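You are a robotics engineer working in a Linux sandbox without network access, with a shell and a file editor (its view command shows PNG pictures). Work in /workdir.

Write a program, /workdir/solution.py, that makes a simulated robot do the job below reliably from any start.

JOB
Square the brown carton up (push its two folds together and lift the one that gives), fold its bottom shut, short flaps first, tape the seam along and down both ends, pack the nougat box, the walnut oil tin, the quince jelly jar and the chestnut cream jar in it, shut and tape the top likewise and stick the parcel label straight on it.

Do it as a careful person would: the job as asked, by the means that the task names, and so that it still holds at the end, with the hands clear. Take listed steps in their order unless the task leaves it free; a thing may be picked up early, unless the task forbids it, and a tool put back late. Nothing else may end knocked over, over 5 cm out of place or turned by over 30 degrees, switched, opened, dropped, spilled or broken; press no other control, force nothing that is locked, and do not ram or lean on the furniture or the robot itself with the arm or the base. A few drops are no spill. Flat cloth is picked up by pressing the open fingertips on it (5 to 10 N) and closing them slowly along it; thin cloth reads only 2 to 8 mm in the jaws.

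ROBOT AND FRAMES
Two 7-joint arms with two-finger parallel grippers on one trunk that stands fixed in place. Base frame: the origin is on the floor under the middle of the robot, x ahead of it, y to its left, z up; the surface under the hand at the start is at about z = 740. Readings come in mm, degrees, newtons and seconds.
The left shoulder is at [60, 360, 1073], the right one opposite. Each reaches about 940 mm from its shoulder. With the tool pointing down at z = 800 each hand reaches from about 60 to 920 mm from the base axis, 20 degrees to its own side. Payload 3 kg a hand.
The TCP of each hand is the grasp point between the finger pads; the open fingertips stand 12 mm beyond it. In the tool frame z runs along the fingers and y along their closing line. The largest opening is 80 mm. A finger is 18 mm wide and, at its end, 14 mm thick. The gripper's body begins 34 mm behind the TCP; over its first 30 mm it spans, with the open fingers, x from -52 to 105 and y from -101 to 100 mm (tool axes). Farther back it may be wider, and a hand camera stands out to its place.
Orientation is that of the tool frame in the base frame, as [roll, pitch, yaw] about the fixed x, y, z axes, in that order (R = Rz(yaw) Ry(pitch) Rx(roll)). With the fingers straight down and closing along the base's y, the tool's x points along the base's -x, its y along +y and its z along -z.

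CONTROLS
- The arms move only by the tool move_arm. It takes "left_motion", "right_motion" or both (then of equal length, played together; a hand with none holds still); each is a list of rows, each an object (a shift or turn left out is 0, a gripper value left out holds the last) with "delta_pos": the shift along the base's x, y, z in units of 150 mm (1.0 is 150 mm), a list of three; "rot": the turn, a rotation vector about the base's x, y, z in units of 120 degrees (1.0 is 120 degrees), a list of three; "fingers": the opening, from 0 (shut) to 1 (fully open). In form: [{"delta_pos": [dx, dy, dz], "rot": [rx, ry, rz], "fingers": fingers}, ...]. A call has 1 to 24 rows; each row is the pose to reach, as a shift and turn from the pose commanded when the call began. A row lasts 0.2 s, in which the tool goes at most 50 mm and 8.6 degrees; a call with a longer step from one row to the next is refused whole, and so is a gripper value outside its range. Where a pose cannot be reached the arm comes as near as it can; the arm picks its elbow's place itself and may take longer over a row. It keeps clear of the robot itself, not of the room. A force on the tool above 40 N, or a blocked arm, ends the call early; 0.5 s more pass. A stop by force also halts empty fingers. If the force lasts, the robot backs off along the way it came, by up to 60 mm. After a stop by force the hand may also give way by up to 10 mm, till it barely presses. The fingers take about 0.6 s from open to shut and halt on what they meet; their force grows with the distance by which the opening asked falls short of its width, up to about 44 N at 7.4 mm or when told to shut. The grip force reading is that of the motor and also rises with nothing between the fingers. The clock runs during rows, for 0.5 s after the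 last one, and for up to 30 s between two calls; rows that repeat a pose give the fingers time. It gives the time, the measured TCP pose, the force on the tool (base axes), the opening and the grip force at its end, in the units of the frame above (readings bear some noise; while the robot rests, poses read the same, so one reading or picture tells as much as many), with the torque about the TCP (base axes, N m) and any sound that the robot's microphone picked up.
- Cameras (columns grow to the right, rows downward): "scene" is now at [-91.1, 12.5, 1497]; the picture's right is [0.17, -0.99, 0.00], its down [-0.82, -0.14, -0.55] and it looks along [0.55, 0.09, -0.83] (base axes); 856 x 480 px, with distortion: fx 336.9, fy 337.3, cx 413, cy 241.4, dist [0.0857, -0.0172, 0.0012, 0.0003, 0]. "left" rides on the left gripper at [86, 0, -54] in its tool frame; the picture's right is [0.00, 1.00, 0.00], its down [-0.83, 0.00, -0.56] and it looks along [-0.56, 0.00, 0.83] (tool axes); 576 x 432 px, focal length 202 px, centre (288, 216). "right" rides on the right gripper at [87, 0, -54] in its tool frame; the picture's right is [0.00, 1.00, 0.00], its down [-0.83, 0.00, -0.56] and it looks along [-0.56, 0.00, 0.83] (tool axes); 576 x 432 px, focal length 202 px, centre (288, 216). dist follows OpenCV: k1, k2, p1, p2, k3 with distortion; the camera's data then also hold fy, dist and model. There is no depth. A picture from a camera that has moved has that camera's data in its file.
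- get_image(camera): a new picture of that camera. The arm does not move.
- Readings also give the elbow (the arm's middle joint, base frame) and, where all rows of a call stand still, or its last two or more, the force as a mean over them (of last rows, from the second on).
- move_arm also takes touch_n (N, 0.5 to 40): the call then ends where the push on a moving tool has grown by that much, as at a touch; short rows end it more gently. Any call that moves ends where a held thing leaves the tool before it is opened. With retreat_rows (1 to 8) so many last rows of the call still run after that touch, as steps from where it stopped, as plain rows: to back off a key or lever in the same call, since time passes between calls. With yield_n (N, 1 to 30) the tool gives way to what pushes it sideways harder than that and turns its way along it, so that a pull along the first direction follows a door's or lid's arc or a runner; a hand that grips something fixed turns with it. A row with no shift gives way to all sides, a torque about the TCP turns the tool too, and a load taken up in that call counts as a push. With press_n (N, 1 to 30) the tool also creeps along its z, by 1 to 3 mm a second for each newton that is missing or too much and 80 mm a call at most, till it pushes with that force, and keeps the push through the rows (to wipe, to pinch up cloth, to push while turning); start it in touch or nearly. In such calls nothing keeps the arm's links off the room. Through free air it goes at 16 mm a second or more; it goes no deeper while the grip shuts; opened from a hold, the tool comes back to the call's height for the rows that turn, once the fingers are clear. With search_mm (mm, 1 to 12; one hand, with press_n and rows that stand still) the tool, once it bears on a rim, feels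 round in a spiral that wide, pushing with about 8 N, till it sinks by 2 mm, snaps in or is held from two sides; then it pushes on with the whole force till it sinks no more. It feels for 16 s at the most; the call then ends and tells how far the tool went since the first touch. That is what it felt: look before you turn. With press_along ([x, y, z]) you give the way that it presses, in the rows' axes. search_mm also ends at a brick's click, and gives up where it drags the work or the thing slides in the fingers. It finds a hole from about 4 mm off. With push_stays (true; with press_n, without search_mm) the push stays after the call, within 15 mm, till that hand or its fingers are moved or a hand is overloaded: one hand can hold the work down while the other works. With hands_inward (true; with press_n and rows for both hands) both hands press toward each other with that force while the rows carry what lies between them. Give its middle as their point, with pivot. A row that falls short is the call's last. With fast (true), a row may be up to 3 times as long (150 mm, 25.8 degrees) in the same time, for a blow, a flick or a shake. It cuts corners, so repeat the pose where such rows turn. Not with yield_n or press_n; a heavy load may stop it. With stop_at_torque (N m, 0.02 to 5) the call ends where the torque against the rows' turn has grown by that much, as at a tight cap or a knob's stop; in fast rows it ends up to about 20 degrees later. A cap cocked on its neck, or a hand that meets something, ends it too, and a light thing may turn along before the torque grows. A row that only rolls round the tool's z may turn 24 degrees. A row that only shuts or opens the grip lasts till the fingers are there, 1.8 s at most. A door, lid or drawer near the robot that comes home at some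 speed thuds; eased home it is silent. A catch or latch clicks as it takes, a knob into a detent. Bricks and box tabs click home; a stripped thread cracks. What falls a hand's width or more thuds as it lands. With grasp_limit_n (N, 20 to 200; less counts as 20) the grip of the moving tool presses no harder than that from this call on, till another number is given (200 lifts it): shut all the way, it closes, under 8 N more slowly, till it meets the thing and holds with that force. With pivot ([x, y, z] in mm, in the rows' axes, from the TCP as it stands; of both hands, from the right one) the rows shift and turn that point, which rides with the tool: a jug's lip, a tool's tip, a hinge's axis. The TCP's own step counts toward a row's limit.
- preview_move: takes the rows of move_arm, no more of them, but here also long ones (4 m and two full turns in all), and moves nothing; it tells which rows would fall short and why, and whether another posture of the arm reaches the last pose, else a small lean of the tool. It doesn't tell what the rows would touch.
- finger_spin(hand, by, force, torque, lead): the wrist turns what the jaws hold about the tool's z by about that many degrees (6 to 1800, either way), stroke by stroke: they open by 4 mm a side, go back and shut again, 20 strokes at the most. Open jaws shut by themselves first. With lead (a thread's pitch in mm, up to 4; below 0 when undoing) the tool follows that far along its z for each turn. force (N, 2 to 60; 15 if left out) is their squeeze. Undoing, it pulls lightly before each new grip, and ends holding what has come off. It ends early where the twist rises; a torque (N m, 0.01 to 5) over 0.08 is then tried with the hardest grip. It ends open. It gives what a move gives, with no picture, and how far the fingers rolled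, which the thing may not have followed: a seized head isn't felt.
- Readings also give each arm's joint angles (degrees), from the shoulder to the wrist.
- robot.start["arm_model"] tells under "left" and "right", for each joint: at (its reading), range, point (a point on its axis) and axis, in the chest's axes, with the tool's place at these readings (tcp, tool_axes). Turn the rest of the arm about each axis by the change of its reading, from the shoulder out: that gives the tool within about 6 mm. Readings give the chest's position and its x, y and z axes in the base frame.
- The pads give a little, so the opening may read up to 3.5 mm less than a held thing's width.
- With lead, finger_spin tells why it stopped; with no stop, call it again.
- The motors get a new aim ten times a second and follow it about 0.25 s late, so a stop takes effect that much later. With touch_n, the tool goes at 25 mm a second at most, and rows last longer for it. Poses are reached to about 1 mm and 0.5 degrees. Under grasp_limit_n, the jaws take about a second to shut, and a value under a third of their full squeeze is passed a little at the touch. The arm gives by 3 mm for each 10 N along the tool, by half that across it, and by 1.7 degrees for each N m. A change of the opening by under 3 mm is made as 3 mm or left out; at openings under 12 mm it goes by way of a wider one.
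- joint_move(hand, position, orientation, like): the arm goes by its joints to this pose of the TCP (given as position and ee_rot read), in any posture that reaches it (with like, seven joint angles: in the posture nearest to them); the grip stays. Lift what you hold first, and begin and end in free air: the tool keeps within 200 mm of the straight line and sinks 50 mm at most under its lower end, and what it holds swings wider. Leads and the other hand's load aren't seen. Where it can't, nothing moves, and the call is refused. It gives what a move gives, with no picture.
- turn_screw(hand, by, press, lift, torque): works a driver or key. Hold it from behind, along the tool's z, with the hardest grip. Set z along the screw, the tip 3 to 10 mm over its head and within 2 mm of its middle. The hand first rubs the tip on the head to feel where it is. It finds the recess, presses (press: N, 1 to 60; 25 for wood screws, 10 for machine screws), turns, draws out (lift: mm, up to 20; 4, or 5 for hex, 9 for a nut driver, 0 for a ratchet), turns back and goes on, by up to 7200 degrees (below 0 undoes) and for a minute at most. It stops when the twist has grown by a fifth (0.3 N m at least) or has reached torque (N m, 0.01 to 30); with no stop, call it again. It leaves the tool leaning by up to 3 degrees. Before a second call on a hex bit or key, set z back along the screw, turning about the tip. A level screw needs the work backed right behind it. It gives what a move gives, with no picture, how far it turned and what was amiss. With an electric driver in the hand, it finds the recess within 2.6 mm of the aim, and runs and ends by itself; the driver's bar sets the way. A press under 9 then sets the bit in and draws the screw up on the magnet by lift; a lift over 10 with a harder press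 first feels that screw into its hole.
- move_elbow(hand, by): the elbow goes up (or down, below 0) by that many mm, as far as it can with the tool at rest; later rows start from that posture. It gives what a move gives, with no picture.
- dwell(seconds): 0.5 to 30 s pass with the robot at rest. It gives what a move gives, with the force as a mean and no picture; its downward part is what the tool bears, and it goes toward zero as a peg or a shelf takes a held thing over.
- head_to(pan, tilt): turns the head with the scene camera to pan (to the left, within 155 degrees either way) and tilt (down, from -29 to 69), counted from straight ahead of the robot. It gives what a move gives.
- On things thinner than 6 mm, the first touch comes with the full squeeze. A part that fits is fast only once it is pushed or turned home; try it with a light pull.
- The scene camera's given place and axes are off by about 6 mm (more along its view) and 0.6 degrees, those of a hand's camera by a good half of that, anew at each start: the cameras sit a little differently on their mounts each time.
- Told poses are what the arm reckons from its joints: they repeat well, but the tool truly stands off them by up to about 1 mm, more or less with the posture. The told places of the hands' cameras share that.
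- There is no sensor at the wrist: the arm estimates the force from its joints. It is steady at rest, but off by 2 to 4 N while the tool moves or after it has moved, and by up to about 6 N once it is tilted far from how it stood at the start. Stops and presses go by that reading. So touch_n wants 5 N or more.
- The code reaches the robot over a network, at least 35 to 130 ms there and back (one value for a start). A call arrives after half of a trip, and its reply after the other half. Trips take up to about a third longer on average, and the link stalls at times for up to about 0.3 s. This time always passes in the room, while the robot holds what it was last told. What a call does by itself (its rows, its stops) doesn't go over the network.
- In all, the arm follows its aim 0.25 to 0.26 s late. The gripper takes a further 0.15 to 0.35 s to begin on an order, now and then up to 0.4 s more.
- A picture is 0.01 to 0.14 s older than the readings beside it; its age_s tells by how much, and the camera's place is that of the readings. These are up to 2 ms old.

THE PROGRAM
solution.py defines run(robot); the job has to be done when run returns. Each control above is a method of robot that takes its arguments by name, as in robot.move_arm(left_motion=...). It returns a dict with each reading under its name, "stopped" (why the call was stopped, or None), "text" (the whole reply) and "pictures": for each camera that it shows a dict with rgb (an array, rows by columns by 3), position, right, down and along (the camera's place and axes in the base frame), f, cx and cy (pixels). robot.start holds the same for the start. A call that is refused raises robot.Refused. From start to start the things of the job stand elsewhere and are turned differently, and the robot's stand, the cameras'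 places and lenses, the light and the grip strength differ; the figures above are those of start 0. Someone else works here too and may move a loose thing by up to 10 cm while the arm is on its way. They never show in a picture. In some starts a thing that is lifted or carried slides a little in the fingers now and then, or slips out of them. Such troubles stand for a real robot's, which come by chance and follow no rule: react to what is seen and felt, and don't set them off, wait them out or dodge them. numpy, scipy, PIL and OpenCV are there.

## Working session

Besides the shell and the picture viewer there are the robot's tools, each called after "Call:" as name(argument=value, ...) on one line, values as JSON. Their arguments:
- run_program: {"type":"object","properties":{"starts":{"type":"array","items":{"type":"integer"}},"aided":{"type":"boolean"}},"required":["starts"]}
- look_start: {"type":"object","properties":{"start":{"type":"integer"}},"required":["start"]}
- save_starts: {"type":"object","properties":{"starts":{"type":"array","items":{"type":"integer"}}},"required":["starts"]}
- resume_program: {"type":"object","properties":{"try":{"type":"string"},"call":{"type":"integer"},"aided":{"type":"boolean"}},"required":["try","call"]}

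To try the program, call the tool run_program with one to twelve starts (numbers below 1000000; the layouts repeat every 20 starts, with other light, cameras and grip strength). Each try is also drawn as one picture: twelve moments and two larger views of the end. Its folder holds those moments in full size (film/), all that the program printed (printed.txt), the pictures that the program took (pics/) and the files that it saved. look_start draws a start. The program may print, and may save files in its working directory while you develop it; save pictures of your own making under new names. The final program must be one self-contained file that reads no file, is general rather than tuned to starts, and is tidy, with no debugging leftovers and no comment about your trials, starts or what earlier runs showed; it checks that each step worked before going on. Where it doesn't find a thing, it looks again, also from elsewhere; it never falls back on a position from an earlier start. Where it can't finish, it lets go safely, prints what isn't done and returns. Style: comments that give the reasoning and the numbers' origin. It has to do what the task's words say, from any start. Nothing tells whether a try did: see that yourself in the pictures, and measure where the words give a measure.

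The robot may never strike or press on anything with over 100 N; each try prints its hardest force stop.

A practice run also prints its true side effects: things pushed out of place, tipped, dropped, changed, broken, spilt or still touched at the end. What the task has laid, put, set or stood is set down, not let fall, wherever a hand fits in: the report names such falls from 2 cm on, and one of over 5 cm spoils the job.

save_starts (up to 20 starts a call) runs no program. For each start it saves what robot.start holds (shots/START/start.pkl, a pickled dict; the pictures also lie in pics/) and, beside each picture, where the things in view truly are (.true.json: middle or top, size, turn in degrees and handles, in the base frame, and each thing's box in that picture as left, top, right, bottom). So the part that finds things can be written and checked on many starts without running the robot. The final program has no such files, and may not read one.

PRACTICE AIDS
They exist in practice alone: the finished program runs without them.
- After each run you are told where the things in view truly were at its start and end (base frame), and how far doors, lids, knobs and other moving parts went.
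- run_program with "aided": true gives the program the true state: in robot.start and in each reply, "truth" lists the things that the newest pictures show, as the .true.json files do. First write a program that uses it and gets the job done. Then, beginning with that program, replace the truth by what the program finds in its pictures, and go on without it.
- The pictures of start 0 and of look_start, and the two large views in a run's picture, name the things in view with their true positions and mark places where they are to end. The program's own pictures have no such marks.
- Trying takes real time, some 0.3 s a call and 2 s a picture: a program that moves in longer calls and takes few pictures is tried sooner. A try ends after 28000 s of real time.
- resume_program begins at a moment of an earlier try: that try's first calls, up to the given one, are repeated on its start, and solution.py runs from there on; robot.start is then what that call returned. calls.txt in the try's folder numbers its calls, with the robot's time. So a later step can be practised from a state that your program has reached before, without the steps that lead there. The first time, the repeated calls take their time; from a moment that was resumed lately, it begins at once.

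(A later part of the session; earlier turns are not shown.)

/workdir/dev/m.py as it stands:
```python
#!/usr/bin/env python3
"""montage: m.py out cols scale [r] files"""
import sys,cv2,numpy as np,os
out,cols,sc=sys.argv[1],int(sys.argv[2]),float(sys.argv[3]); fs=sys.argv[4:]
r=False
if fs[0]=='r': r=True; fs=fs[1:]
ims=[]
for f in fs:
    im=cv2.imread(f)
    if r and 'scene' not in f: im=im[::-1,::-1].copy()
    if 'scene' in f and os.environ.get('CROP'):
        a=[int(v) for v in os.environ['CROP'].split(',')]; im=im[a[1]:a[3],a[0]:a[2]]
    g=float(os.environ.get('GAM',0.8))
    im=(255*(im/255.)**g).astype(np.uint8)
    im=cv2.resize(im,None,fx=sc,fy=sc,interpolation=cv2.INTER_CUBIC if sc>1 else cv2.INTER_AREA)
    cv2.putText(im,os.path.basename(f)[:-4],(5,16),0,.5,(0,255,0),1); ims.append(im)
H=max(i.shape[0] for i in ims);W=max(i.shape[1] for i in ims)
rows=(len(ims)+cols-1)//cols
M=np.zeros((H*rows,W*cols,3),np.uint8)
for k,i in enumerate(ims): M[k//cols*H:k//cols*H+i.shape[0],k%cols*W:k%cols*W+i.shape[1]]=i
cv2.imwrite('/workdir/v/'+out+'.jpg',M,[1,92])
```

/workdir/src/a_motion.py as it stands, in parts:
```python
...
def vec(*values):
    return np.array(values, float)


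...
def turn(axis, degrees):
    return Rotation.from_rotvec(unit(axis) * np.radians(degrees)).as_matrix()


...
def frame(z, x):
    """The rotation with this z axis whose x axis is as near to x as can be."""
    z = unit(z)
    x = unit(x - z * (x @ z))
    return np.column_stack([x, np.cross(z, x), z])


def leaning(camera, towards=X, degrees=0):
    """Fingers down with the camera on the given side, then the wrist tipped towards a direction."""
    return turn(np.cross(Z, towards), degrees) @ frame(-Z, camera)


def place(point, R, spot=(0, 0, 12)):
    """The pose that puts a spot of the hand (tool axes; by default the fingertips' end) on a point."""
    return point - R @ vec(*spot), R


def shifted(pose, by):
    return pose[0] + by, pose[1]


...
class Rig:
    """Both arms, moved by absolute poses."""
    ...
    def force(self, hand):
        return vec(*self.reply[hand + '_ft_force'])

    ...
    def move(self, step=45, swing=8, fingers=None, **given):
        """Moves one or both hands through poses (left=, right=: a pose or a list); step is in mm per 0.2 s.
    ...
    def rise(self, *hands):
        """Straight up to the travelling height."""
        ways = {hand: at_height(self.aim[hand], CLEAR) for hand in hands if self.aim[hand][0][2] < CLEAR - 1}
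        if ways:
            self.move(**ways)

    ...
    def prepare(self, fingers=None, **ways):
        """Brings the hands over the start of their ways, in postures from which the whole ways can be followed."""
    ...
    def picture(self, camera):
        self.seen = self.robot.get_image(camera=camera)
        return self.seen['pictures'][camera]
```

```bash
cd /workdir && cat dev/aid.py && cat dev/f1.py && cat dev/mk && cat dev/e15.py && cat dev/e17.py && cat dev/lib0.py
```

```text
# ---- development aids
import pickle, time, traceback, warnings
warnings.filterwarnings('ignore')
np.set_printoptions(precision=1,suppress=True,linewidth=160)
LOG=open('log.txt','w')
def note(*a):
    print(*a,file=LOG); LOG.flush()
def truth(rep):
    t=rep.get('truth') or []
    if isinstance(t,dict): t=t['things']
    return {x['name']:x for x in t}
def th(b):
    T=truth(b.reply)
    for n in('left','right'):
        if 'brown carton %s wall'%n in T: return T['brown carton %s wall'%n]['now']
    return 180-T['brown carton back wall']['now'] if 'brown carton back wall' in T else -1
def flaps(b):
    T=truth(b.reply); return ' / '.join(' '.join('%s%.0f'%(s[0],T['brown carton %s %s flap'%(s,end)]['now']) for s in('left','right','front','back') if 'brown carton %s %s flap'%(s,end) in T) for end in('bottom','top'))
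def true_box(b):
    T=truth(b.reply); g=lambda n:T.get('brown carton '+n)
    l,r,k,f=g('left wall'),g('right wall'),g('back wall'),T.get('brown carton')
    if f and k: return (vec(*f['centre'])+k['centre'])/2
    if l and r: return (vec(*l['centre'])+r['centre'])/2
def tr(b,tag=''):
    f=truth(b.reply).get('brown carton'); l=b.reply
    snd=[k for k in l['text'].split('\n') if 'ound' in k or 'hear' in k]
    note('%s #%d th%.0f'%(tag,getattr(b.robot,'n',0),th(b)),flaps(b),true_box(b),(f['yaw'],f['tilt']) if f else '','L',b.force('left').round(),'R',b.force('right').round(),*snd)
class Counted:
    def __init__(s,r,n=0): s.r=r; s.n=n; s.start=r.start; s.Refused=r.Refused
    def __getattr__(s,k):
        def f(**kw):
            out=getattr(s.r,k)(**kw); s.n+=1; return out
        return f
def look(cam,target,up=-X):
    Rt=frame(target-cam,up)@frame(vec(-.5626,0,.8268),X).T
    return cam-Rt@vec(86,0,-54),Rt
def run(robot):
    b=Rig(Counted(robot))
    P=vec(500,-150,1050)
    t=time.time()
    L=look(vec(500,170,1120),P+Z*70,-Z)
    b.prepare(right=[(P,frame(-Z,-X))],fingers=80); b.prepare(left=[L]); b.move(left=L,right=(P,frame(-Z,-X)))
    note(time.time()-t)
    b.picture('left'); pickle.dump(b.pose('right'),open('p1.pkl','wb'))
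    b.move(right=(P,frame(-Z,-Y))); b.picture('left'); pickle.dump(b.pose('right'),open('p2.pkl','wb'))
    b.grip('right',0); b.picture('left'); pickle.dump(b.pose('right'),open('p3.pkl','wb'))
#!/bin/bash
cd /workdir; cat "$@" > solution.py; python3 -m py_compile solution.py
def run(robot):
    b=Bot(robot)
    c=A(484,-222,742);u=rot(Z,-89)@X; v=np.cross(Z,u)
    B=c+110*u; B[2]=743.5
    L=c-110*u; L[2]=740
    I=np.interp; W=45
    def right(t,k=None,gap=None):
        a=np.radians(t); tau=I(t,[10,30],[20,25]); ta=np.radians(tau)
        if k is None: k=0
        if gap is None: gap=I(t,[68,80,95,130],[1,-7,-5,-3])
        Cu,Cz=150*np.cos(a),150*np.sin(a); oz=Cz+3.5+gap-W*np.sin(ta)
        E=[(Cu+3.5*np.sin(a),Cz-3.5*np.cos(a)),(Cu,Cz+3.5)]
        ou=max([eu-(ez-oz)*np.tan(ta) for eu,ez in E if ez>oz]+[Cu+(oz-Cz)/np.tan(a)+3.5/np.sin(a)]*int(oz<E[0][1] and t>30))
        R=rot(v,tau)@frame(-Z,-v)
        side=np.sign(R[:,1]@u)
        return B+u*(ou-k)+Z*oz-R@A(0,side*W/2,12),R
    def left(t,k=None):
        if k is None: k=I(t,[6,10,14,20,30,50],[11,8,5,3,1,-1])
        lean=I(t,[30,70,82],[0,27,37]); R=rot(-v,lean)@frame(-Z,-u)
        return L+u*k+Z*(1+max(18*np.sin(np.radians(lean)),10+(lean-30)*1.9))-R@A(-9,0,12),R
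    up=lambda P,d:(P[0]+d,P[1])
    def side(t,k=None):
        a=np.radians(t); d=u*np.cos(a)+Z*np.sin(a); n=u*np.sin(a)-Z*np.cos(a)
        if k is None: k=I(t,[6,10,14,20,30,40],[11,8,5,3,1,0])
        R=rot(v,-3)@frame(-Z,u)
        return B+d*150+3.5*n-u*k-R@A(-9,0,I(t,[2,6],[8.5,6])),R
    def left0(t,k=None):
        if k is None: k=I(t,[6,10,14,20,30,50],[11,8,5,3,1,0])
        return left(0,k)
    b.cmd['right']=right(10,-4); b.cmd['left']=left(12,-1)
    b.go(left=left(70,-12),step=4,turn=3); b.go(left=left(70,-1),step=4)
    for t in (10,20,30,40,50,60,70,75,80):
        b.go(right=right(t),step=4,turn=3)
        if t>60: tr(b,'arc %d %.1f'%(t,th(b)))
    if th(b)<60: return
    b.go(left=up(left(70),-u*10),step=1.5);tr(b,'left off %.1f'%th(b))
    b.go(left=up(left(70),-u*10+Z*200))
    b.go(left=up(left(0),-u*150+Z*250))
    for t in (86,92,100,110,120,130):
        b.go(right=right(t),step=4);tr(b,'arc %d %.1f'%(t,th(b)))
        if th(b)<60: return
    b.pic('scene')
    for t in (120,110,100,90,80,70,60,50):
        b.go(right=right(t,0,-4),step=5);tr(b,'back %d %.1f'%(t,th(b)))
    b.go(right=up(right(50),u*20+Z*80),step=4);tr(b,'off %.1f'%th(b))
    b.last=robot.dwell(seconds=10);tr(b,'dwell %.1f'%th(b))
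    b.pic('scene')
def run(robot):
    b=Bot(robot)
    c=A(484,-222,742);u=rot(Z,-89)@X; v=np.cross(Z,u)
    B=c+110*u; B[2]=743.5
    L=c-110*u; L[2]=740
    I=np.interp; W=45
    def right(t,k=None,gap=None):
        a=np.radians(t); tau=I(t,[10,30,110,150],[20,25,25,10]); ta=np.radians(tau)
        if k is None: k=0
        if gap is None: gap=I(t,[68,80,95,130],[1,-7,-5,-3])
        Cu,Cz=150*np.cos(a),150*np.sin(a); oz=Cz+3.5+gap-W*np.sin(ta)
        E=[(Cu+3.5*np.sin(a),Cz-3.5*np.cos(a)),(Cu,Cz+3.5)]
        ou=max([eu-(ez-oz)*np.tan(ta) for eu,ez in E if ez>oz]+[Cu+(oz-Cz)/np.tan(a)+3.5/np.sin(a)]*int(oz<E[0][1] and t>30))
        R=rot(v,tau)@frame(-Z,-v)
        side=np.sign(R[:,1]@u)
        return B+u*(ou-k)+Z*oz-R@A(0,side*W/2,12),R
    def left(t,k=None):
        if k is None: k=I(t,[6,10,14,20,30,50],[11,8,5,3,1,-1])
        lean=I(t,[30,70,82],[0,27,37]); R=rot(-v,lean)@frame(-Z,-u)
        return L+u*k+Z*(1+max(18*np.sin(np.radians(lean)),10+(lean-30)*1.9))-R@A(-9,0,12),R
    up=lambda P,d:(P[0]+d,P[1])
    def side(t,k=None):
        a=np.radians(t); d=u*np.cos(a)+Z*np.sin(a); n=u*np.sin(a)-Z*np.cos(a)
        if k is None: k=I(t,[6,10,14,20,30,40],[11,8,5,3,1,0])
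        R=rot(v,-3)@frame(-Z,u)
        return B+d*150+3.5*n-u*k-R@A(-9,0,I(t,[2,6],[8.5,6])),R
    def left0(t,k=None):
        if k is None: k=I(t,[6,10,14,20,30,50],[11,8,5,3,1,0])
        return left(0,k)
    b.cmd['right']=right(110)
    def arc(a,z,gap):
        n=int(abs(z-a)/2)+1
        b.play({'right':[right(t,0,gap) for t in np.linspace(a,z,n+1)[1:]]})
    arc(110,131,-2.5); b.last=robot.dwell(seconds=25); o=['top %.1f'%th(b)]
    arc(131,80,-3.5); o.append('%.1f'%th(b))
    for g in (-1,1,4):
        b.go(right=right(80,0,g),step=1); o.append('%.1f'%th(b))
    for d in (2,4,6,8,11,14):
        b.go(right=right(80-d,0,4),step=1.5); o.append('%.1f'%th(b))
    tr(b,' '.join(o))
    b.go(right=up(right(66),u*20+Z*80),step=8)
    b.pic('scene'); b.last=b.img
    c,uu,w,t=carton(b); log(c,uu,w,t)
    c0=c+Z*12
    S=lambda c,az,k:dict(left=squeeze(c,u,-1,az,k),right=squeeze(c,u,1,az,k))
    U=lambda D,d:{h:up(P,d) for h,P in D.items()}
    b.go(**U(S(c0,30,-30),Z*150),fingers={'left':40,'right':40}); b.show()
    b.go(**S(c0,30,-30)); tr(b,'pre')
    b.go(**S(c0,30,4),step=4); tr(b,'squeezed %.1f'%th(b)); log(b.last['left_ft_force'])
    b.go(**S(c0+Z*90,30,4),step=10); tr(b,'lifted')
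    b.go(**S(c0+Z*90,-60,4),turn=4); tr(b,'turned'); log(carton(b)); b.pic('scene')
    b.go(**S(A(c[0]+12,c[1],866),-60,4),step=5); tr(b,'down');log(carton(b))
    b.go(**S(A(c[0]+12,c[1],866),-60,-30),step=3); tr(b,'released');log(carton(b),flaps(b,'top'),flaps(b,'bottom'))
    b.go(**U(S(A(c[0]+12,c[1],866),-60,-60),Z*30))
    b.go(**U(S(A(c[0]+12,c[1],866),0,-150),Z*150)); b.pic('scene'); b.last=b.img; log(carton(b),flaps(b,'top'),flaps(b,'bottom')); b.show()
import numpy as np, cv2, time, pickle
from scipy.spatial.transform import Rotation as Rot
np.set_printoptions(precision=1,suppress=True,linewidth=160)
def unit(v):
    v=np.asarray(v,float); return v/np.linalg.norm(v)
def rot(axis,deg): return Rot.from_rotvec(unit(axis)*np.radians(deg)).as_matrix()
X,Y,Z=np.eye(3)
DOWN=np.diag([-1.,1,-1])
def frame(z,x):
    z=unit(z); x=unit(np.asarray(x,float)-z*np.dot(x,z)); return np.column_stack([x,np.cross(z,x),z])
class Bot:
    def __init__(s,robot):
        s.r=robot; s.last=robot.start; s.cmd={h:s.meas(h) for h in('left','right')}
    def meas(s,h):
        return np.array(s.last[h+'_position'],float),Rot.from_euler('xyz',s.last[h+'_ee_rot'],degrees=True).as_matrix()
    def show(s,tag=''):
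        l=s.last
        print(tag,'t',l['t'],l['stopped'])
        for h in('left','right'):
            print('   ',h,l[h+'_position'],l[h+'_ee_rot'],'F',l[h+'_ft_force'],'T',l[h+'_ft_torque'],'w',l[h+'_gripper_width'],'q',l[h+'_joint angles'])
    def play(s,paths,fingers={},**kw):
        n=len(next(iter(paths.values())))
        for a in range(0,n,24):
            args={}
            for h,P in paths.items():
                p0,R0=s.cmd[h]; rows=[]
                for p,R in P[a:a+24]:
                    row={'delta_pos':((p-p0)/150).tolist(),'rot':(Rot.from_matrix(R@R0.T).as_rotvec(degrees=True)/120).tolist()}
                    if h in fingers: row['fingers']=fingers[h]/80
                    rows.append(row)
                args[h+'_motion']=rows
            s.last=s.r.move_arm(**args,**kw)
            short=[l for l in s.last['text'].split('\n') if 'out of reach' in l]
            if short: log('SHORT',short)
            for h,P in paths.items():
                s.cmd[h]=s.meas(h) if s.last['stopped'] or short else P[a:a+24][-1]
            if s.last['stopped'] or short: break
        return s.last
    def go(s,step=40,turn=8,fingers={},n=1,**kw):
        goals={h:kw.pop(h) for h in('left','right') if h in kw}
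        for h,(p,R) in goals.items():
            p0,R0=s.cmd[h]
            n=max(n,int(np.ceil(np.linalg.norm(p-p0)/step)),int(np.ceil(np.degrees(Rot.from_matrix(R@R0.T).magnitude())/turn)))
        paths={}
        for h,(p,R) in goals.items():
            p0,R0=s.cmd[h]; rv=Rot.from_matrix(R@R0.T).as_rotvec()
            paths[h]=[(p0+(np.asarray(p,float)-p0)*k/n,Rot.from_rotvec(rv*k/n).as_matrix()@R0) for k in range(1,n+1)]
        return s.play(paths,fingers,**kw)
    def pic(s,c):
        r=s.r.get_image(camera=c); s.img=r
        return r['pictures'][c]
    def look(s,h,cam,target,R=None,up=-X):
        a=unit(np.asarray(target,float)-cam)
        Rc=frame(a,up); Rt=Rc@frame([-.5626,0,.8268],X).T
        return np.asarray(cam,float)-Rt@np.array([86.,0,-54]),Rt
A=lambda *v:np.array(v,float)
LOG=open('log.txt','w')
def log(*a):
    print(*a,file=LOG); LOG.flush()
def truth(rep):
    t=rep.get('truth') or []
    if isinstance(t,dict): t=t['things']
    return {x['name']:x for x in t}
def tr(b,tag='',rep=None):
    T=truth(rep or b.last); l=b.last
    s=' '.join('%s=%.0f'%(''.join(w[0] for w in n.split()[2:]),x['now']) for n,x in sorted(T.items()) if 'now' in x)
    c=T.get('brown carton')
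    log('%s t=%.1f'%(tag,l['t']),'STOP:'+l['stopped'] if l['stopped'] else '',s,(c['centre'],c['yaw'],c['tilt']) if c else '')
    log('      '+' | '.join('%s %s F%s w%.1f'%(h[0],np.round(l[h+'_position'],1),np.round(l[h+'_ft_force'],1),l[h+'_gripper_width']) for h in('left','right')))
def th(b):
    T=truth(b.last)
    for n in('left','right'):
        if 'brown carton %s wall'%n in T: return T['brown carton %s wall'%n]['now']
    return 180-T['brown carton back wall']['now'] if 'brown carton back wall' in T else -1
def gl(b,t):
    x=truth(b.last).get('red tape gun'); l=b.last
    log(t,x and (x['centre'],x['tilt']),'F',l['right_ft_force'],'T',l['right_ft_torque'],'p',l['right_position'],'w',l['right_gripper_width'],(l['stopped'] or '')[:60],[k for k in l['text'].split('\n') if 'ound' in k or 'hear' in k])
def carton(b):
    """centre of the walls, axes (u along the seam, n front->back, w towards the top flaps), wall angle"""
    T=truth(b.last); g=lambda n:T.get('brown carton '+n)
    l,r,k=g('left wall'),g('right wall'),g('back wall'); f=T.get('brown carton')
    w=np.array((l or r or k)['axis'],float); w=-w
    if l and r: c=(A(*l['centre'])+r['centre'])/2
    else: c=(A(*f['centre'])+k['centre'])/2
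    if f and k: c=(A(*f['centre'])+k['centre'])/2
    return c,(unit(A(*r['centre'])-l['centre']) if l and r else None),w,th(b)
def flaps(b,end):
    T=truth(b.last); return ' '.join('%s=%.0f'%(s[0],T['brown carton %s %s flap'%(s,end)]['now']) for s in('left','right','front','back') if 'brown carton %s %s flap'%(s,end) in T)
def squeeze(c,u,side,az,k,g=45,half=113.5):
    out=u*side; R=rot(u,az)@rot(np.cross(Z,out),g)@frame(-Z,out)
    return c+out*(half-k)-R@A(-9,0,12),R
```

View /workdir/start0/pics/000_scene.png

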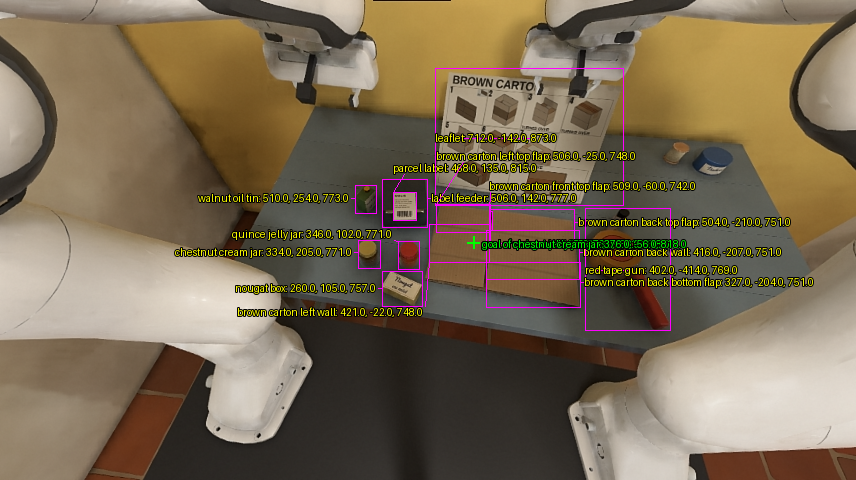

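```bash
cd /workdir && ls v | head -80; ls runs; tail -15 runs/028_start6/calls.txt | cut -c1-200; cat dev/lay.py; cat dev/e6.py; cat dev/e2.py; cat dev/e13.py | tail -30
```

```text
a.jpg
all.jpg
all0.jpg
all1.jpg
b.jpg
c.jpg
002_start1
003_start0
004_start12
005_start12
006_start6
007_start6
008_start6
009_start6
010_start6
011_start6
012_start6
013_start6
014_start12
015_start6
016_start6
017_start6
018_start6
019_start6
020_start6
021_start6
022_start6
023_start6
024_start6
025_start6
026_start6
027_start6
028_start6
029_start6
030_start6
67 141.9 s move_arm
68 143.5 s move_arm
69 146.1 s move_arm
70 146.2 s get_image
71 149.7 s move_arm
72 150.9 s move_arm
73 152.1 s move_arm
74 154.1 s move_arm
75 159.3 s move_arm
76 159.4 s get_image
77 161.0 s move_arm
78 165.6 s move_arm
79 166.6 s move_arm
80 169.0 s move_arm
81 169.1 s get_image
import json,numpy as np,pickle,sys
sys.path.insert(0,'/workdir/dev')
def T(s):
    out={}
    for c in ('left','right','scene'):
        d=json.load(open(f'/workdir/shots/{s}/pics/000_{c}.true.json')); t=d['things'] if isinstance(d,dict) else d
        out.update({x['name']:x for x in t})
    return out
if __name__=='__main__':
  for s in range(20):
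    t=T(s); f=lambda n:('%4d %4d %4d'%(*t[n]['centre'][:2],t[n]['yaw'])) if n in t else ' '*14
    g=min(t[n]['centre'][1]-(60 if 'feeder' in n else 30) for n in t if any(k in n for k in('jar','tin','nougat','feeder')))
    print('%2d'%s,'C',f('brown carton'),'| gun',f('red tape gun'),'| leaf',f('leaflet'),'| feed',f('label feeder'),'| nou',f('nougat box'),'| gy %d'%g)
def run(robot):
    b=Bot(robot)
    g=truth(robot.start)['red tape gun']; c=np.array(g['centre']); G=rot(Z,g['yaw'])
    Rt=G@DOWN; hp=c+G@A(-35,-17,0)
    b.go(right=(hp+Z*100,Rt)); b.go(right=(hp,Rt),step=20)
    b.last=robot.move_arm(right_motion=[{'fingers':0}]); tr(b,'shut')
    def gl(t):
        x=truth(b.last).get('red tape gun'); l=b.last
        log(t,x and (x['centre'],x['yaw'],x['tilt'],x['foot_top_z']),'F',l['right_ft_force'],'T',l['right_ft_torque'],'p',l['right_position'],'w',l['right_gripper_width'],l['stopped'] or '')
    b.go(right=(hp+Z*200,Rt),step=15); gl('lift')
    def gun(roller,psi):
        Gw=rot(Y,-psi*-1)@np.column_stack([-Z,X,-Y])
        return roller+Gw@(A(-35,-17,0)-A(141.5,-49.5,0)),Gw@DOWN
    b.go(right=gun(A(570,-200,830),0)); gl('over'); b.show()
    b.go(left=b.look('left',A(500,-50,860),A(520,-200,770),up=-Z))
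    b.pic('left'); b.pic('scene')
    b.go(right=gun(A(570,-200,775),0)); gl('near')
    b.go(right=gun(A(570,-200,755),0),step=2,touch_n=6); gl('touch')
    z=b.cmd['right'][0][2]-gun(A(0,0,0),0)[0][2]-2; log('z',z)
    b.go(right=gun(A(570,-200,z),0)); gl('press'); b.pic('left')
    for x in (560,540,500,460):
        b.go(right=gun(A(x,-200,z),0),step=5); gl('x %d'%x)
    b.pic('left')
    def snd(): log([l for l in b.last['text'].split('\n') if 'ound' in l or 'hear' in l], truth(b.last).get('brown carton',{}).get('centre'))
    for x,dz,ps in ((450,0,20),(440,0,36),(420,12,42),(400,25,50),(380,50,62),(370,90,90)):
        b.go(right=gun(A(x,-200,z+dz),ps),step=8,turn=3); gl('psi %d'%ps); snd(); b.pic('left')
    b.pic('scene')
    log(list(truth(b.img)))
def run(robot):
    b=Bot(robot)
    g=truth(robot.start)['red tape gun']; log(g)
    hp=np.array(g['handles'][0]); 
    Rg=rot(Z,g['yaw'])@DOWN
    b.go(right=(hp+Z*150,Rg)); b.pic('right')
    b.go(right=(hp,Rg),step=20); tr(b,'at')
    b.pic('right')
    b.last=robot.move_arm(right_motion=[{'fingers':0}]); tr(b,'shut')
    b.go(right=(hp+Z*60,Rg),step=10); tr(b,'lift'); log(b.last['right_ft_torque'],truth(b.last).get('red tape gun'))
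    b.pic('right')
    b.go(right=(hp+Z*60-Y*190+X*60,Rg),step=20)
    b.go(right=(hp+Z*2-Y*190+X*60,Rg),step=10); tr(b,'set')
    b.last=robot.move_arm(right_motion=[{'fingers':1}])
    b.go(right=(hp+Z*150-Y*190+X*60,Rg))
    b.go(right=(A(485,-200,900),DOWN))
    b.go(right=(A(485,-200,775),DOWN))
    b.go(right=(A(485,-200,750),DOWN),step=3,touch_n=6); tr(b,'touch')
    p=b.cmd['right'][0]-Z*2
    b.go(right=(p,DOWN)); tr(b,'press')
    b.go(right=(p-Y*110,DOWN),step=10); tr(b,'drag')
    b.go(right=(p-Y*110+Z*200,DOWN)); tr(b,'up')
    b.pic('scene');tr(b,'pic',b.img)
        return left(0,k)
    b.go(left=up(left0(2,-15),Z*100),right=up(side(2,-15),Z*100),fingers={'left':0,'right':0})
    b.go(left=left0(2,-15),right=side(2,-15),step=15)
    b.go(left=left0(2),right=side(2),step=3)
    for t in (6,10,14,20,30,40,50,58):
        b.go(left=left(t),right=side(t),step=4,turn=3)
    tr(b,'top %.1f'%th(b))
    for t in (50,40,30,20,12):
        b.go(left=left(t,-1),right=side(t,-1),step=6,turn=3); log('ease',t,th(b))
    b.go(right=up(side(12),u*20+Z*70),step=15); tr(b,'rest %.1f'%th(b))
    b.go(right=up(right(10,-4),Z*70),fingers={'right':W})
    b.go(right=right(10,-4),step=6); tr(b,'notch %.1f'%th(b))
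    for t in (10,20,30,40,50,60,70,78):
        b.go(left=left(t,-1),right=right(t),step=4,turn=3)
        if t in(10,40,78): tr(b,'arc %d %.1f'%(t,th(b)))
    if th(b)<60: return
    b.go(left=up(left(78),-u*10),step=5);tr(b,'left off %.1f'%th(b))
    b.go(left=up(left(78),-u*10+Z*200))
    b.go(left=up(left(0),-u*150+Z*250))
    for t in (85,92,100,110,120,130):
        b.go(right=right(t),step=4);tr(b,'arc %d %.1f'%(t,th(b)))
    b.pic('scene')
    for t in (120,110,100,90,80,70):
        b.go(right=right(t,0,-1),step=5);tr(b,'back %d %.1f'%(t,th(b)))
        if t==100:
            b.go(right=right(t,0,6),step=2);tr(b,'lifted %d %.1f'%(t,th(b)))
        if t<=100: b.go(right=right(t,0,6),step=2);log('   ',th(b))
    b.go(right=up(right(70),u*40+Z*100));tr(b,'off %.1f'%th(b))
    b.last=robot.dwell(seconds=10);tr(b,'dwell %.1f'%th(b))
    b.pic('scene')
```

```bash
cd /workdir && cat > dev/aid.py <<'EOF'
# ---- development aids
import pickle, time, traceback, warnings, base64
warnings.filterwarnings('ignore')
np.set_printoptions(precision=1,suppress=True,linewidth=160)
LOG=open('log.txt','w')
def note(*a):
    print(*a,file=LOG); LOG.flush()
def truth(rep):
    t=rep.get('truth') or []
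    if isinstance(t,dict): t=t['things']
    return {x['name']:x for x in t}
def th(b):
    T=truth(b.reply)
    for n in('left','right'):
        if 'brown carton %s wall'%n in T: return T['brown carton %s wall'%n]['now']
    return 180-T['brown carton back wall']['now'] if 'brown carton back wall' in T else -1
def flaps(b):
    T=truth(b.reply); return ' / '.join(' '.join('%s%.0f'%(s[0],T['brown carton %s %s flap'%(s,end)]['now']) for s in('left','right','front','back') if 'brown carton %s %s flap'%(s,end) in T) for end in('bottom','top'))
def true_box(b):
    T=truth(b.reply); g=lambda n:T.get('brown carton '+n)
    l,r,k,f=g('left wall'),g('right wall'),g('back wall'),T.get('brown carton')
    if f and k: return (vec(*f['centre'])+k['centre'])/2
    if l and r: return (vec(*l['centre'])+r['centre'])/2
def tr(b,tag=''):
    f=truth(b.reply).get('brown carton'); l=b.reply
    snd=[k for k in l['text'].split('\n') if 'ound' in k or 'hear' in k]
    note('%s #%d th%.0f'%(tag,getattr(b.robot,'n',0),th(b)),flaps(b),true_box(b),(f['yaw'],f['tilt']) if f else '','L',b.force('left').round(),'R',b.force('right').round(),*snd)
class Counted:
    def __init__(s,r,n=0): s.r=r; s.n=n; s.start=r.start; s.Refused=r.Refused
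    def __getattr__(s,k):
        def f(**kw):
            out=getattr(s.r,k)(**kw); s.n+=1; return out
        return f
def look(cam,target,up=-X):
    Rt=frame(target-cam,up)@frame(vec(-.5626,0,.8268),X).T
    return cam-Rt@vec(86,0,-54),Rt
RESUME=None
def boot(robot,n=0):
    """a Rig, restored from an embedded checkpoint if there is one"""
    if RESUME:
        ck=pickle.loads(base64.b64decode(RESUME)); r=Counted(robot,ck['n']); r.start={**ck['start'],**robot.start}
        b=Rig(r); b.aim=ck['aim']; b.reply={**ck['reply'],**robot.start}; b.S=ck['S']; return b
    b=Rig(Counted(robot,n)); b.S={}; return b
def check(b,name):
    slim=lambda r:{k:v for k,v in r.items() if k!='pictures'}
    pickle.dump(dict(n=b.robot.n,start=slim(b.robot.start),aim=b.aim,reply=slim(b.reply),S=b.S),open('ck_%s.pkl'%name,'wb'))
    note('== checkpoint',name,b.robot.n)
EOF
cat > dev/rs <<'EOF'
#!/usr/bin/env python3
# rs TRYNUM NAME files... : builds solution.py resuming from a checkpoint
import sys,glob,pickle,base64,os
os.chdir('/workdir')
d=glob.glob('runs/%03d_*'%int(sys.argv[1]))[0]
raw=open(f'{d}/ck_{sys.argv[2]}.pkl','rb').read()
s=''.join(open(f).read() for f in sys.argv[3:])+'\nRESUME=%r\n'%base64.b64encode(raw)
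open('solution.py','w').write(s); compile(s,'solution.py','exec')
import pickletools
n=None; prev=None
for op,arg,pos in pickletools.genops(raw):
    if prev=='n' and isinstance(arg,int): n=arg; break
    if isinstance(arg,str): prev=arg
print(os.path.basename(d),'call',n)
EOF
chmod +x dev/rs
cat > dev/f2.py <<'EOF'
def squeeze(c,u,side,az,k,g=45,half=113.5):
    out=u*side; R=turn(u,az)@leaning(out,out,g)
    return place(c+out*(half-k),R,(-9,0,12))
def quarter(b,c0,c1,u,az0,az1,top=905):
    def S(*steps): return {h:[squeeze(c,u,s,az,k) for c,az,k in steps] for h,s in(('left',-1),('right',1))}
    up0,up1=vec(*c0[:2],top),vec(*c1[:2],top)
    arc=[(up0+(up1-up0)*s,az0+(az1-az0)*s,4) for s in np.linspace(0,1,13)]
    b.prepare(fingers=40,**S((c0,az0,-25),(c0,az0,4),*arc,(c1,az1,4),(c1,az1,-25)))
    b.move(**S((c0,az0,-25))); tr(b,'pre')
    b.move(**S((c0,az0,4)),step=4); tr(b,'squeezed')
    b.move(**S(arc[0]),step=15); tr(b,'lifted')
    b.move(**S(*arc),swing=5); tr(b,'turned'); b.picture('scene')
    b.move(**S((c1+Z*10,az1,4)),step=15); tr(b,'low')
    b.move(**S((c1,az1,4)),step=3); tr(b,'down')
    b.move(**S((c1,az1,-25)),step=4); tr(b,'released')
    b.rise('left','right'); tr(b,'up')
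def run(robot):
    note(list(robot.start))
    b=boot(robot,70)
    tr(b); c=true_box(b); u=turn(Z,-89)@X
    quarter(b,c,vec(c[0],c[1],866.5),u,30,-60)
    b.picture('scene'); b.reply=robot.dwell(seconds=1); b.robot.n+=1; tr(b)
    check(b,'up')
EOF
dev/mk src/a_motion.py dev/aid.py dev/f2.py; cat dev/lg
```

```text
#!/bin/bash
cd /workdir; R=$(ls -d runs/* | tail -1); echo $R; if [ "$1" = s ]; then sed -E 's/ [a-z]{3}=-?[0-9]+//g' $R/log.txt; else cat $R/log.txt; fi | sed -E 's/STOP:stopped in (row [0-9]+ \([a-z ]*\)): the force on the tool (changed|passed)[^;]*;[a-z ,'"'"']*(got|one)/STOP \1 \2/'; tail -1 $R/calls.txt
```

Call:
resume_program(try="028_start6", call=69, aided=true)

```text
start 6: the program ran to its end; ended at 175 s after 16 calls; force stops 0; side effects: none; picture: runs/031_start6/film.png
truly, at the start (base frame, mm): brown carton middle [485.0, -125.0, 742.0], turned -90.0 degrees; nougat box middle [549.0, 222.0, 757.0], turned -14.0 degrees; brown carton inside top [440.0, -125.0, 818.0], turned -90.0 degrees; walnut oil tin middle [487.0, 105.0, 773.0], turned -118.0 degrees; quince jelly jar middle [373.0, 29.0, 771.0], turned -16.0 degrees; chestnut cream jar middle [436.0, 193.0, 771.0], turned 61.0 degrees; parcel label middle [593.0, 110.0, 815.0], turned -90.0 degrees; brown carton back top flap middle [574.0, -275.0, 751.0], turned to 0.0 degrees (shut 90.0, open 0.0); brown carton back wall middle [485.0, -275.0, 751.0], turned to 178.0 degrees (shut 90.0, open 0.0); label feeder middle [631.0, 110.0, 777.0], turned -90.0 degrees; leaflet middle [834.0, -200.0, 873.0], turned -90.0 degrees; brown carton front top flap middle [574.0, -125.0, 742.0], turned to 0.0 degrees (shut 90.0, open 0.0); brown carton left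 top flap middle [570.0, -90.0, 748.0], turned to 0.0 degrees (shut 90.0, open 0.0); brown carton back bottom flap middle [396.0, -275.0, 751.0], turned to 0.0 degrees (shut 90.0, open 0.0); brown carton left wall middle [485.0, -90.0, 748.0], turned to 2.0 degrees (shut 90.0, open 0.0); red tape gun middle [514.0, -526.0, 769.0], turned 10.0 degrees
truly, at the end (base frame, mm): brown carton middle [460.0, -128.0, 742.0], turned -93.0 degrees; nougat box middle [549.0, 222.0, 757.0], turned -14.0 degrees; brown carton inside top [416.0, -126.0, 818.0], turned -93.0 degrees; walnut oil tin middle [487.0, 105.0, 773.0], turned -118.0 degrees; quince jelly jar middle [373.0, 29.0, 771.0], turned -16.0 degrees; chestnut cream jar middle [436.0, 193.0, 771.0], turned 61.0 degrees; parcel label middle [593.0, 110.0, 815.0], turned -90.0 degrees; brown carton back wall middle [456.0, -211.0, 870.0], turned to 123.7 degrees (shut 90.0, open 0.0); brown carton back top flap middle [545.0, -215.0, 870.0], turned to 0.1 degrees (shut 90.0, open 0.0); brown carton back bottom flap middle [367.0, -207.0, 870.0], turned to 0.0 degrees (shut 90.0, open 0.0); brown carton left wall middle [464.0, -58.0, 807.0], turned to 56.3 degrees (shut 90.0, open 0.0); brown carton left top flap middle [548.0, -63.0, 807.0], turned to 1.6 degrees (shut 90.0, open 0.0); brown carton left bottom flap middle [379.0, -54.0, 807.0], turned to -0.0 degrees (shut 90.0, open 0.0); brown carton right top flap middle [538.0, -285.0, 805.0], turned to -0.0 degrees (shut 90.0, open 0.0); brown carton right wall middle [453.0, -281.0, 805.0], turned to 56.3 degrees (shut 90.0, open 0.0); brown carton right bottom flap middle [368.0, -277.0, 805.0], turned to -0.0 degrees (shut 90.0, open 0.0)
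truly, parts that move: brown carton back top flap turns from 90 (shut) to 0 (open) degrees: 0 at the start, 0 to 0.1 on the way, 0.1 at the end; brown carton back wall turns from 90 (shut) to 0 (open) degrees: 178 at the start, 47.9 to 178 on the way, 123.7 at the end; brown carton front top flap turns from 90 (shut) to 0 (open) degrees: 0 at the start, -0.1 to 0.2 on the way, -0 at the end; brown carton left top flap turns from 90 (shut) to 0 (open) degrees: 0 at the start, 0 to 2.4 on the way, 1.6 at the end; brown carton back bottom flap turns from 90 (shut) to 0 (open) degrees: 0 at the start, 0 to 0 on the way, 0 at the end; brown carton left wall turns from 90 (shut) to 0 (open) degrees: 2 at the start, 2 to 132.1 on the way, 56.3 at the end; brown carton right wall turns from 90 (shut) to 0 (open) degrees: 109.9 at the start, 38.5 to 132.1 on the way, 56.3 at the end; brown carton right top flap turns from 90 (shut) to 0 (open) degrees: -0 at the start, -0 to -0 on the way, -0 at the end
```

```bash
cd /workdir && dev/lg2; tail -3 $(ls -d runs/* | tail -1)/calls.txt
```

```text
runs/031_start6
['stopped', 'text', 't', 'left_position', 'left_ee_rot', 'left_ft_force', 'left_ft_torque', 'left_gripper_width', 'left_grasp_force', 'left_joint angles', 'left_elbow', 'right_position', 'right_ee_rot', 'right_ft_force',
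 #70 th77 l0 r-0 b0 / l0 r0 b0 [ 486.5 -243.   817. ] (-89.0, 0) L [-2. -0. -2.] R [-1.  1.  0.]
plan right 3 [  51.  -63.  -64.  148.   -7.   47. -105.]
plan left 3 [  33.   -3.   18.  128.   71.   10. -116.]
swing left [  30.   -4.   21.  128.   71.   10. -116.] None
swing right [  51.  -62.  -64.  148.   -6.   47. -105.] None
pre #75 th77 l0 r-0 f0 b0 / l0 r0 b0 [ 486.5 -243.   817. ] (-89.0, 0) L [ 2.  0. -2.] R [-2.  0.  2.]
squeezed #76 th75 l0 r-0 f0 b0 / l0 r-0 f0 [ 487.5 -244.5  833.5] (-85.0, 8) L [1. 4. 0.] R [ 0. -2. -0.]
lifted #77 th72 l0 r-0 b0 / l0 r-0 f0 b0 [ 488. -233.  836.] (-84.0, 9) L [-1.  3. -2.] R [-1. -1.  0.]
turned #79 th62 l-0 r-0 b0 / l0 r-0 f0 b0 [ 455.5 -210.   810. ] (-92.0, 0) L [ 1.  3. -0.] R [ 1. -2.  0.]
low #81 th43 l-0 r-0 b0 / l2 r-0 f0 b0 [ 456.  -190.5  795.5] (-92.0, 0) L [0. 5. 5.] R [ 0. -5.  0.]
down #82 th38 l-0 r-0 / l2 r-0 f-0 b0 [ 457.  -186.5  790.5] (-93.0, 0) L [-2.  5.  6.] R [-1. -5.  0.]
released #83 th46 l-0 f0 / l2 r-0 f-0 b0 [ 457.5 -180.   797.5] (-93.0, 0) L [ 1. -0.  3.] R [ 0. -0. -1.]
up #84 th56 l-0 r-0 b0 / l2 r-0 b0 [ 458.  -169.5  806. ] (-93.0, 0) L [ 2.  1. -2.] R [-0. -2.  0.]
 #86 th56 l-0 r-0 b0 / l2 r-0 b0 [ 458.  -169.5  806. ] (-93.0, 0) L [ 2.  2. -1.] R [-1. -2.  1.]
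== checkpoint up 86
85 174.7 s dwell
83 173.0 s move_arm
84 173.1 s get_image
85 174.7 s dwell
```

```bash
cd /workdir && ls runs/031_start6 runs/031_start6/film; python3 dev/m.py a 3 0.6 $(ls runs/031_start6/film/* | sed -n '4,12p')
```

```text
runs/031_start6:
calls.txt
ck_up.pkl
film
film.png
log.txt
pics
printed.txt
solution.py

runs/031_start6/film:
00_94s.png
01_99s.png
02_125s.png
03_125s.png
04_132s.png
05_140s.png
06_150s.png
07_158s.png
08_167s.png
09_167s.png
10_173s.png
11_175s.png
```

View /workdir/v/a.jpg

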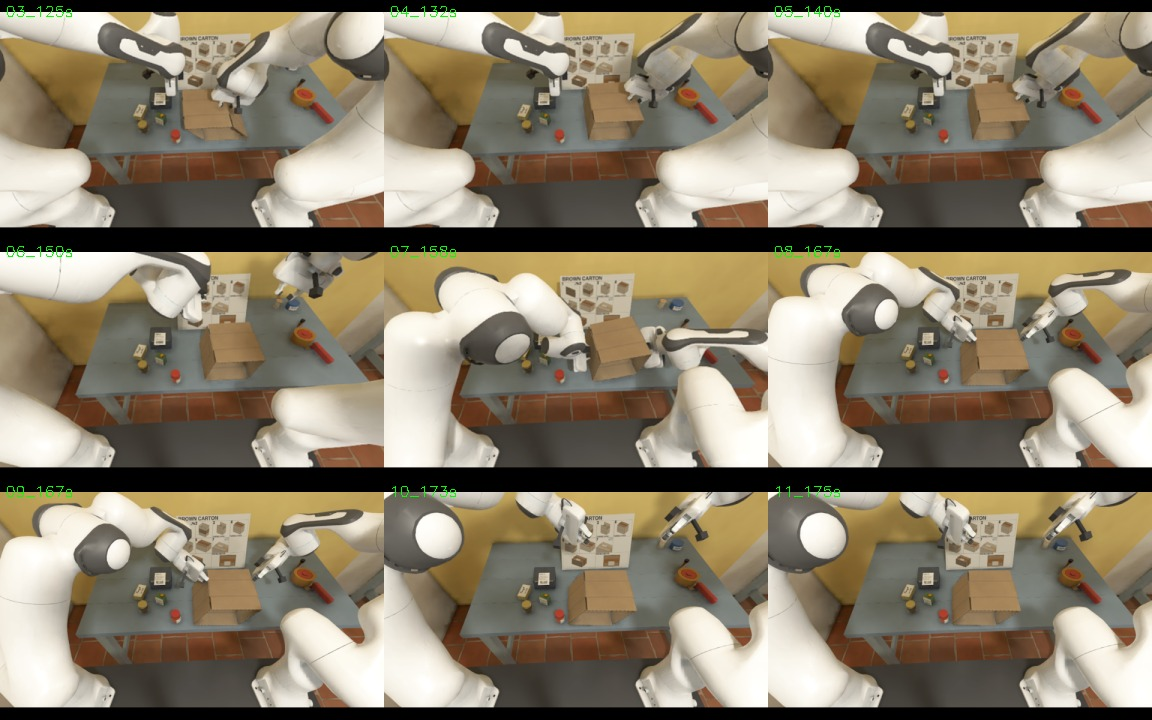

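```bash
cd /workdir && cat > dev/f2.py <<'EOF'
def squeeze(c,u,side,az,k,skew,rolled,g=45,half=113.5):
    out=u*side; R=turn(u,az)@leaning(out,out,g)
    return place(c+out*(half-k),turn(u,-rolled)@turn(np.cross(u,Z),skew)@R,(-9,0,12))
def quarter(b,c0,c1,u,az,skew,top=905,K=5):
    def S(*steps): return {h:[squeeze(c,u,s,az,k,skew,r) for c,r,k in steps] for h,s in(('left',-1),('right',1))}
    up0,up1=vec(*c0[:2],top),vec(*c1[:2],top)
    arc=[(up0+(up1-up0)*s,90*s,K) for s in np.linspace(0,1,13)]
    b.prepare(fingers=40,**S((c0,0,-25),(c0,0,K),*arc,(c1,90,K),(c1,90,-25)))
    b.move(**S((c0,0,-25))); tr(b,'pre')
    b.move(**S((c0,0,-3)),step=4); tr(b,'near')
    b.move(**S((c0,0,K)),step=2); tr(b,'squeezed')
    b.move(**S(arc[0]),step=15); tr(b,'lifted')
    b.move(**S(*arc),swing=5); tr(b,'turned'); b.picture('scene')
    b.move(**S((c1+Z*10,90,K)),step=15); tr(b,'low')
    b.move(**S((c1,90,K)),step=3); tr(b,'down')
    b.move(**S((c1,90,-25)),step=4); tr(b,'released')
    b.rise('left','right'); tr(b,'up')
def run(robot):
    b=boot(robot,69)
    tr(b); c=true_box(b); u=turn(Z,-89)@X
    quarter(b,c,vec(c[0],c[1],866.5),u,30,th(b)-90)
    b.picture('scene'); b.reply=b.robot.dwell(seconds=1); tr(b)
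    check(b,'up')
EOF
python3 - <<'EOF'
import sys; sys.path.insert(0,'/workdir/src')
from a_motion import *
u=-Y
print(turn(np.cross(u,Z),-13)@Z)  # should lean toward +u (=-y)
EOF
dev/mk src/a_motion.py dev/aid.py dev/f2.py
```

```text
[ 0.         -0.22495105  0.97437006]
```

Call:
resume_program(try="028_start6", call=69, aided=true)

```text
start 6: the program ran to its end; ended at 178 s after 17 calls; force stops 0; side effects: none; picture: runs/032_start6/film.png
truly, at the start (base frame, mm): brown carton middle [485.0, -125.0, 742.0], turned -90.0 degrees; nougat box middle [549.0, 222.0, 757.0], turned -14.0 degrees; brown carton inside top [440.0, -125.0, 818.0], turned -90.0 degrees; walnut oil tin middle [487.0, 105.0, 773.0], turned -118.0 degrees; quince jelly jar middle [373.0, 29.0, 771.0], turned -16.0 degrees; chestnut cream jar middle [436.0, 193.0, 771.0], turned 61.0 degrees; parcel label middle [593.0, 110.0, 815.0], turned -90.0 degrees; brown carton back top flap middle [574.0, -275.0, 751.0], turned to 0.0 degrees (shut 90.0, open 0.0); brown carton back wall middle [485.0, -275.0, 751.0], turned to 178.0 degrees (shut 90.0, open 0.0); label feeder middle [631.0, 110.0, 777.0], turned -90.0 degrees; leaflet middle [834.0, -200.0, 873.0], turned -90.0 degrees; brown carton front top flap middle [574.0, -125.0, 742.0], turned to 0.0 degrees (shut 90.0, open 0.0); brown carton left top flap middle [570.0, -90.0, 748.0], turned to 0.0 degrees (shut 90.0, open 0.0); brown carton back bottom flap middle [396.0, -275.0, 751.0], turned to 0.0 degrees (shut 90.0, open 0.0); brown carton left wall middle [485.0, -90.0, 748.0], turned to 2.0 degrees (shut 90.0, open 0.0); red tape gun middle [514.0, -526.0, 769.0], turned 10.0 degrees
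truly, at the end (base frame, mm): brown carton middle [427.0, -137.0, 742.0], turned -81.0 degrees; nougat box middle [549.0, 222.0, 757.0], turned -14.0 degrees; brown carton inside top [383.0, -143.0, 818.0], turned -81.0 degrees; walnut oil tin middle [487.0, 105.0, 773.0], turned -118.0 degrees; quince jelly jar middle [373.0, 29.0, 771.0], turned -16.0 degrees; chestnut cream jar middle [436.0, 193.0, 771.0], turned 61.0 degrees; parcel label middle [593.0, 110.0, 815.0], turned -90.0 degrees; brown carton back top flap middle [528.0, -207.0, 869.0], turned to 0.1 degrees (shut 90.0, open 0.0); brown carton back wall middle [440.0, -220.0, 869.0], turned to 124.4 degrees (shut 90.0, open 0.0); brown carton left top flap middle [500.0, -56.0, 806.0], turned to 1.6 degrees (shut 90.0, open 0.0); brown carton back bottom flap middle [352.0, -234.0, 869.0], turned to 0.0 degrees (shut 90.0, open 0.0); brown carton left wall middle [416.0, -68.0, 807.0], turned to 55.6 degrees (shut 90.0, open 0.0); brown carton right wall middle [450.0, -289.0, 805.0], turned to 55.6 degrees (shut 90.0, open 0.0); brown carton right top flap middle [534.0, -276.0, 804.0], turned to -0.0 degrees (shut 90.0, open 0.0); brown carton left bottom flap middle [332.0, -81.0, 807.0], turned to 0.0 degrees (shut 90.0, open 0.0); brown carton right bottom flap middle [366.0, -302.0, 804.0], turned to -0.0 degrees (shut 90.0, open 0.0)
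truly, parts that move: brown carton back top flap turns from 90 (shut) to 0 (open) degrees: 0 at the start, 0 to 0.1 on the way, 0.1 at the end; brown carton back wall turns from 90 (shut) to 0 (open) degrees: 178 at the start, 103.2 to 178 on the way, 124.4 at the end; brown carton front top flap turns from 90 (shut) to 0 (open) degrees: 0 at the start, -0.4 to 0 on the way, 0 at the end; brown carton left top flap turns from 90 (shut) to 0 (open) degrees: 0 at the start, 0 to 4.6 on the way, 1.6 at the end; brown carton back bottom flap turns from 90 (shut) to 0 (open) degrees: 0 at the start, 0 to 0 on the way, 0 at the end; brown carton left wall turns from 90 (shut) to 0 (open) degrees: 2 at the start, 2 to 76.8 on the way, 55.6 at the end; brown carton right wall turns from 90 (shut) to 0 (open) degrees: 76.8 at the start, 37.3 to 76.8 on the way, 55.6 at the end; brown carton right bottom flap turns from 90 (shut) to 0 (open) degrees: -0 at the start, -0 to -0 on the way, -0 at the end
```

```bash
cd /workdir && dev/lg2; tail -1 $(ls -d runs/* | tail -1)/calls.txt
```

```text
runs/032_start6
 #69 th77 l0 r-0 b0 / l0 r0 b0 [ 486.5 -243.   817. ] (-89.0, 0) L [-2. -0. -2.] R [-1.  1.  0.]
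plan right -4 [  52.  -65.  -68.  148.    5.   46. -112.]
plan left 9 [ -36.  -23.   79.  125.   62.   29. -102.]
swing left [ -34.  -20.   79.  126.   58.   27. -100.] None
swing right [  52.  -65.  -68.  148.    5.   46. -112.] None
pre #74 th77 l0 r-0 f0 b0 / l0 r0 b0 [ 486.5 -243.   817. ] (-89.0, 0) L [0. 0. 1.] R [ 0. -0.  2.]
near #75 th77 l0 r-0 f0 b0 / l0 r0 b0 [ 486.5 -243.   817. ] (-89.0, 0) L [ 0.  2. -0.] R [-0. -0.  1.]
squeezed #76 th67 l0 r-0 f0 b0 / l0 r-0 f0 [ 490.  -246.5  829. ] (-88.0, 7) L [ 0.  4. -1.] R [ 0. -3.  0.]
lifted #77 th69 l0 r-0 f0 b0 / l0 r-0 b0 [ 485.  -225.5  833.5] (-88.0, 7) L [ 3.  3. -2.] R [-2. -1.  0.]
turned #79 th60 l0 r-0 b0 / l5 r-0 b0 [ 447.5 -214.   809. ] (-84.0, 0) L [-1.  3.  3.] R [-1. -3.  1.]
low #81 th42 r-0 b0 / l3 r-0 f-0 b0 [ 439.5 -199.5  794.5] (-82.0, 0) L [-0.  6.  5.] R [-1. -5.  1.]
down #82 th37 r-0 b0 / l3 r-0 f-0 b0 [ 437.5 -196.5  789.5] (-81.0, 0) L [2. 4. 7.] R [-1. -4. -2.]
released #83 th43 l0 r-0 / l2 r-0 f0 b0 [ 435.  -190.5  795.5] (-81.0, 0) L [0. 1. 2.] R [ 0. -1.  2.]
up #84 th56 l0 r-0 b0 / l2 r-0 b0 [ 433.5 -178.5  805.5] (-81.0, 0) L [0. 1. 1.] R [-0. -1. -0.]
 #86 th56 l0 r-0 b0 / l2 r-0 b0 [ 433.5 -178.5  805.5] (-81.0, 0) L [0. 1. 1.] R [-0. -1. -0.]
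== checkpoint up 86
86 177.7 s dwell
86 177.7 s dwell
```

```bash
cd /workdir && cat > dev/f3.py <<'EOF'
def run(robot):
    b=boot(robot,0)
    c=lambda:vec(*truth(b.reply)['brown carton']['centre'])
    for name,R,spot,op in (('vert open',leaning(-Y),(0,0,12),40),('vert shut',leaning(-Y),(0,0,12),0),('cam45',leaning(-Y,-Y,-40),(-9,0,12),40),('cam20',leaning(-Y,-Y,-20),(-9,0,12),40),
                           ('y25 shut',leaning(-Y,X,-25),(0,14,12),0)):
        P=c()+vec(0,-130,0); P[2]=753
        if name.startswith('y'): spot=(0,14*np.sign(-R[2,1]),12)
        p=place(P,R,spot)
        b.prepare(fingers=op,right=[p]); b.move(right=shifted(p,Z*15)); b.reply=b.robot.dwell(seconds=1); f0=b.force('right')
        b.move(right=shifted(p,-Z*12),step=2,touch_n=6); p=shifted(b.aim['right'],-Z*4); b.move(right=p); 
        note(name,'z',p[0][2],b.force('right')-f0)
        for d in (-Y*30,Y*0,X*30,X*0):
            c0=c(); b.move(right=shifted(p,d),step=3); note('   ',d,c()-c0,b.force('right')-f0)
        b.rise('right')
EOF
dev/mk src/a_motion.py dev/aid.py dev/f3.py
```

```text
(no output)
```

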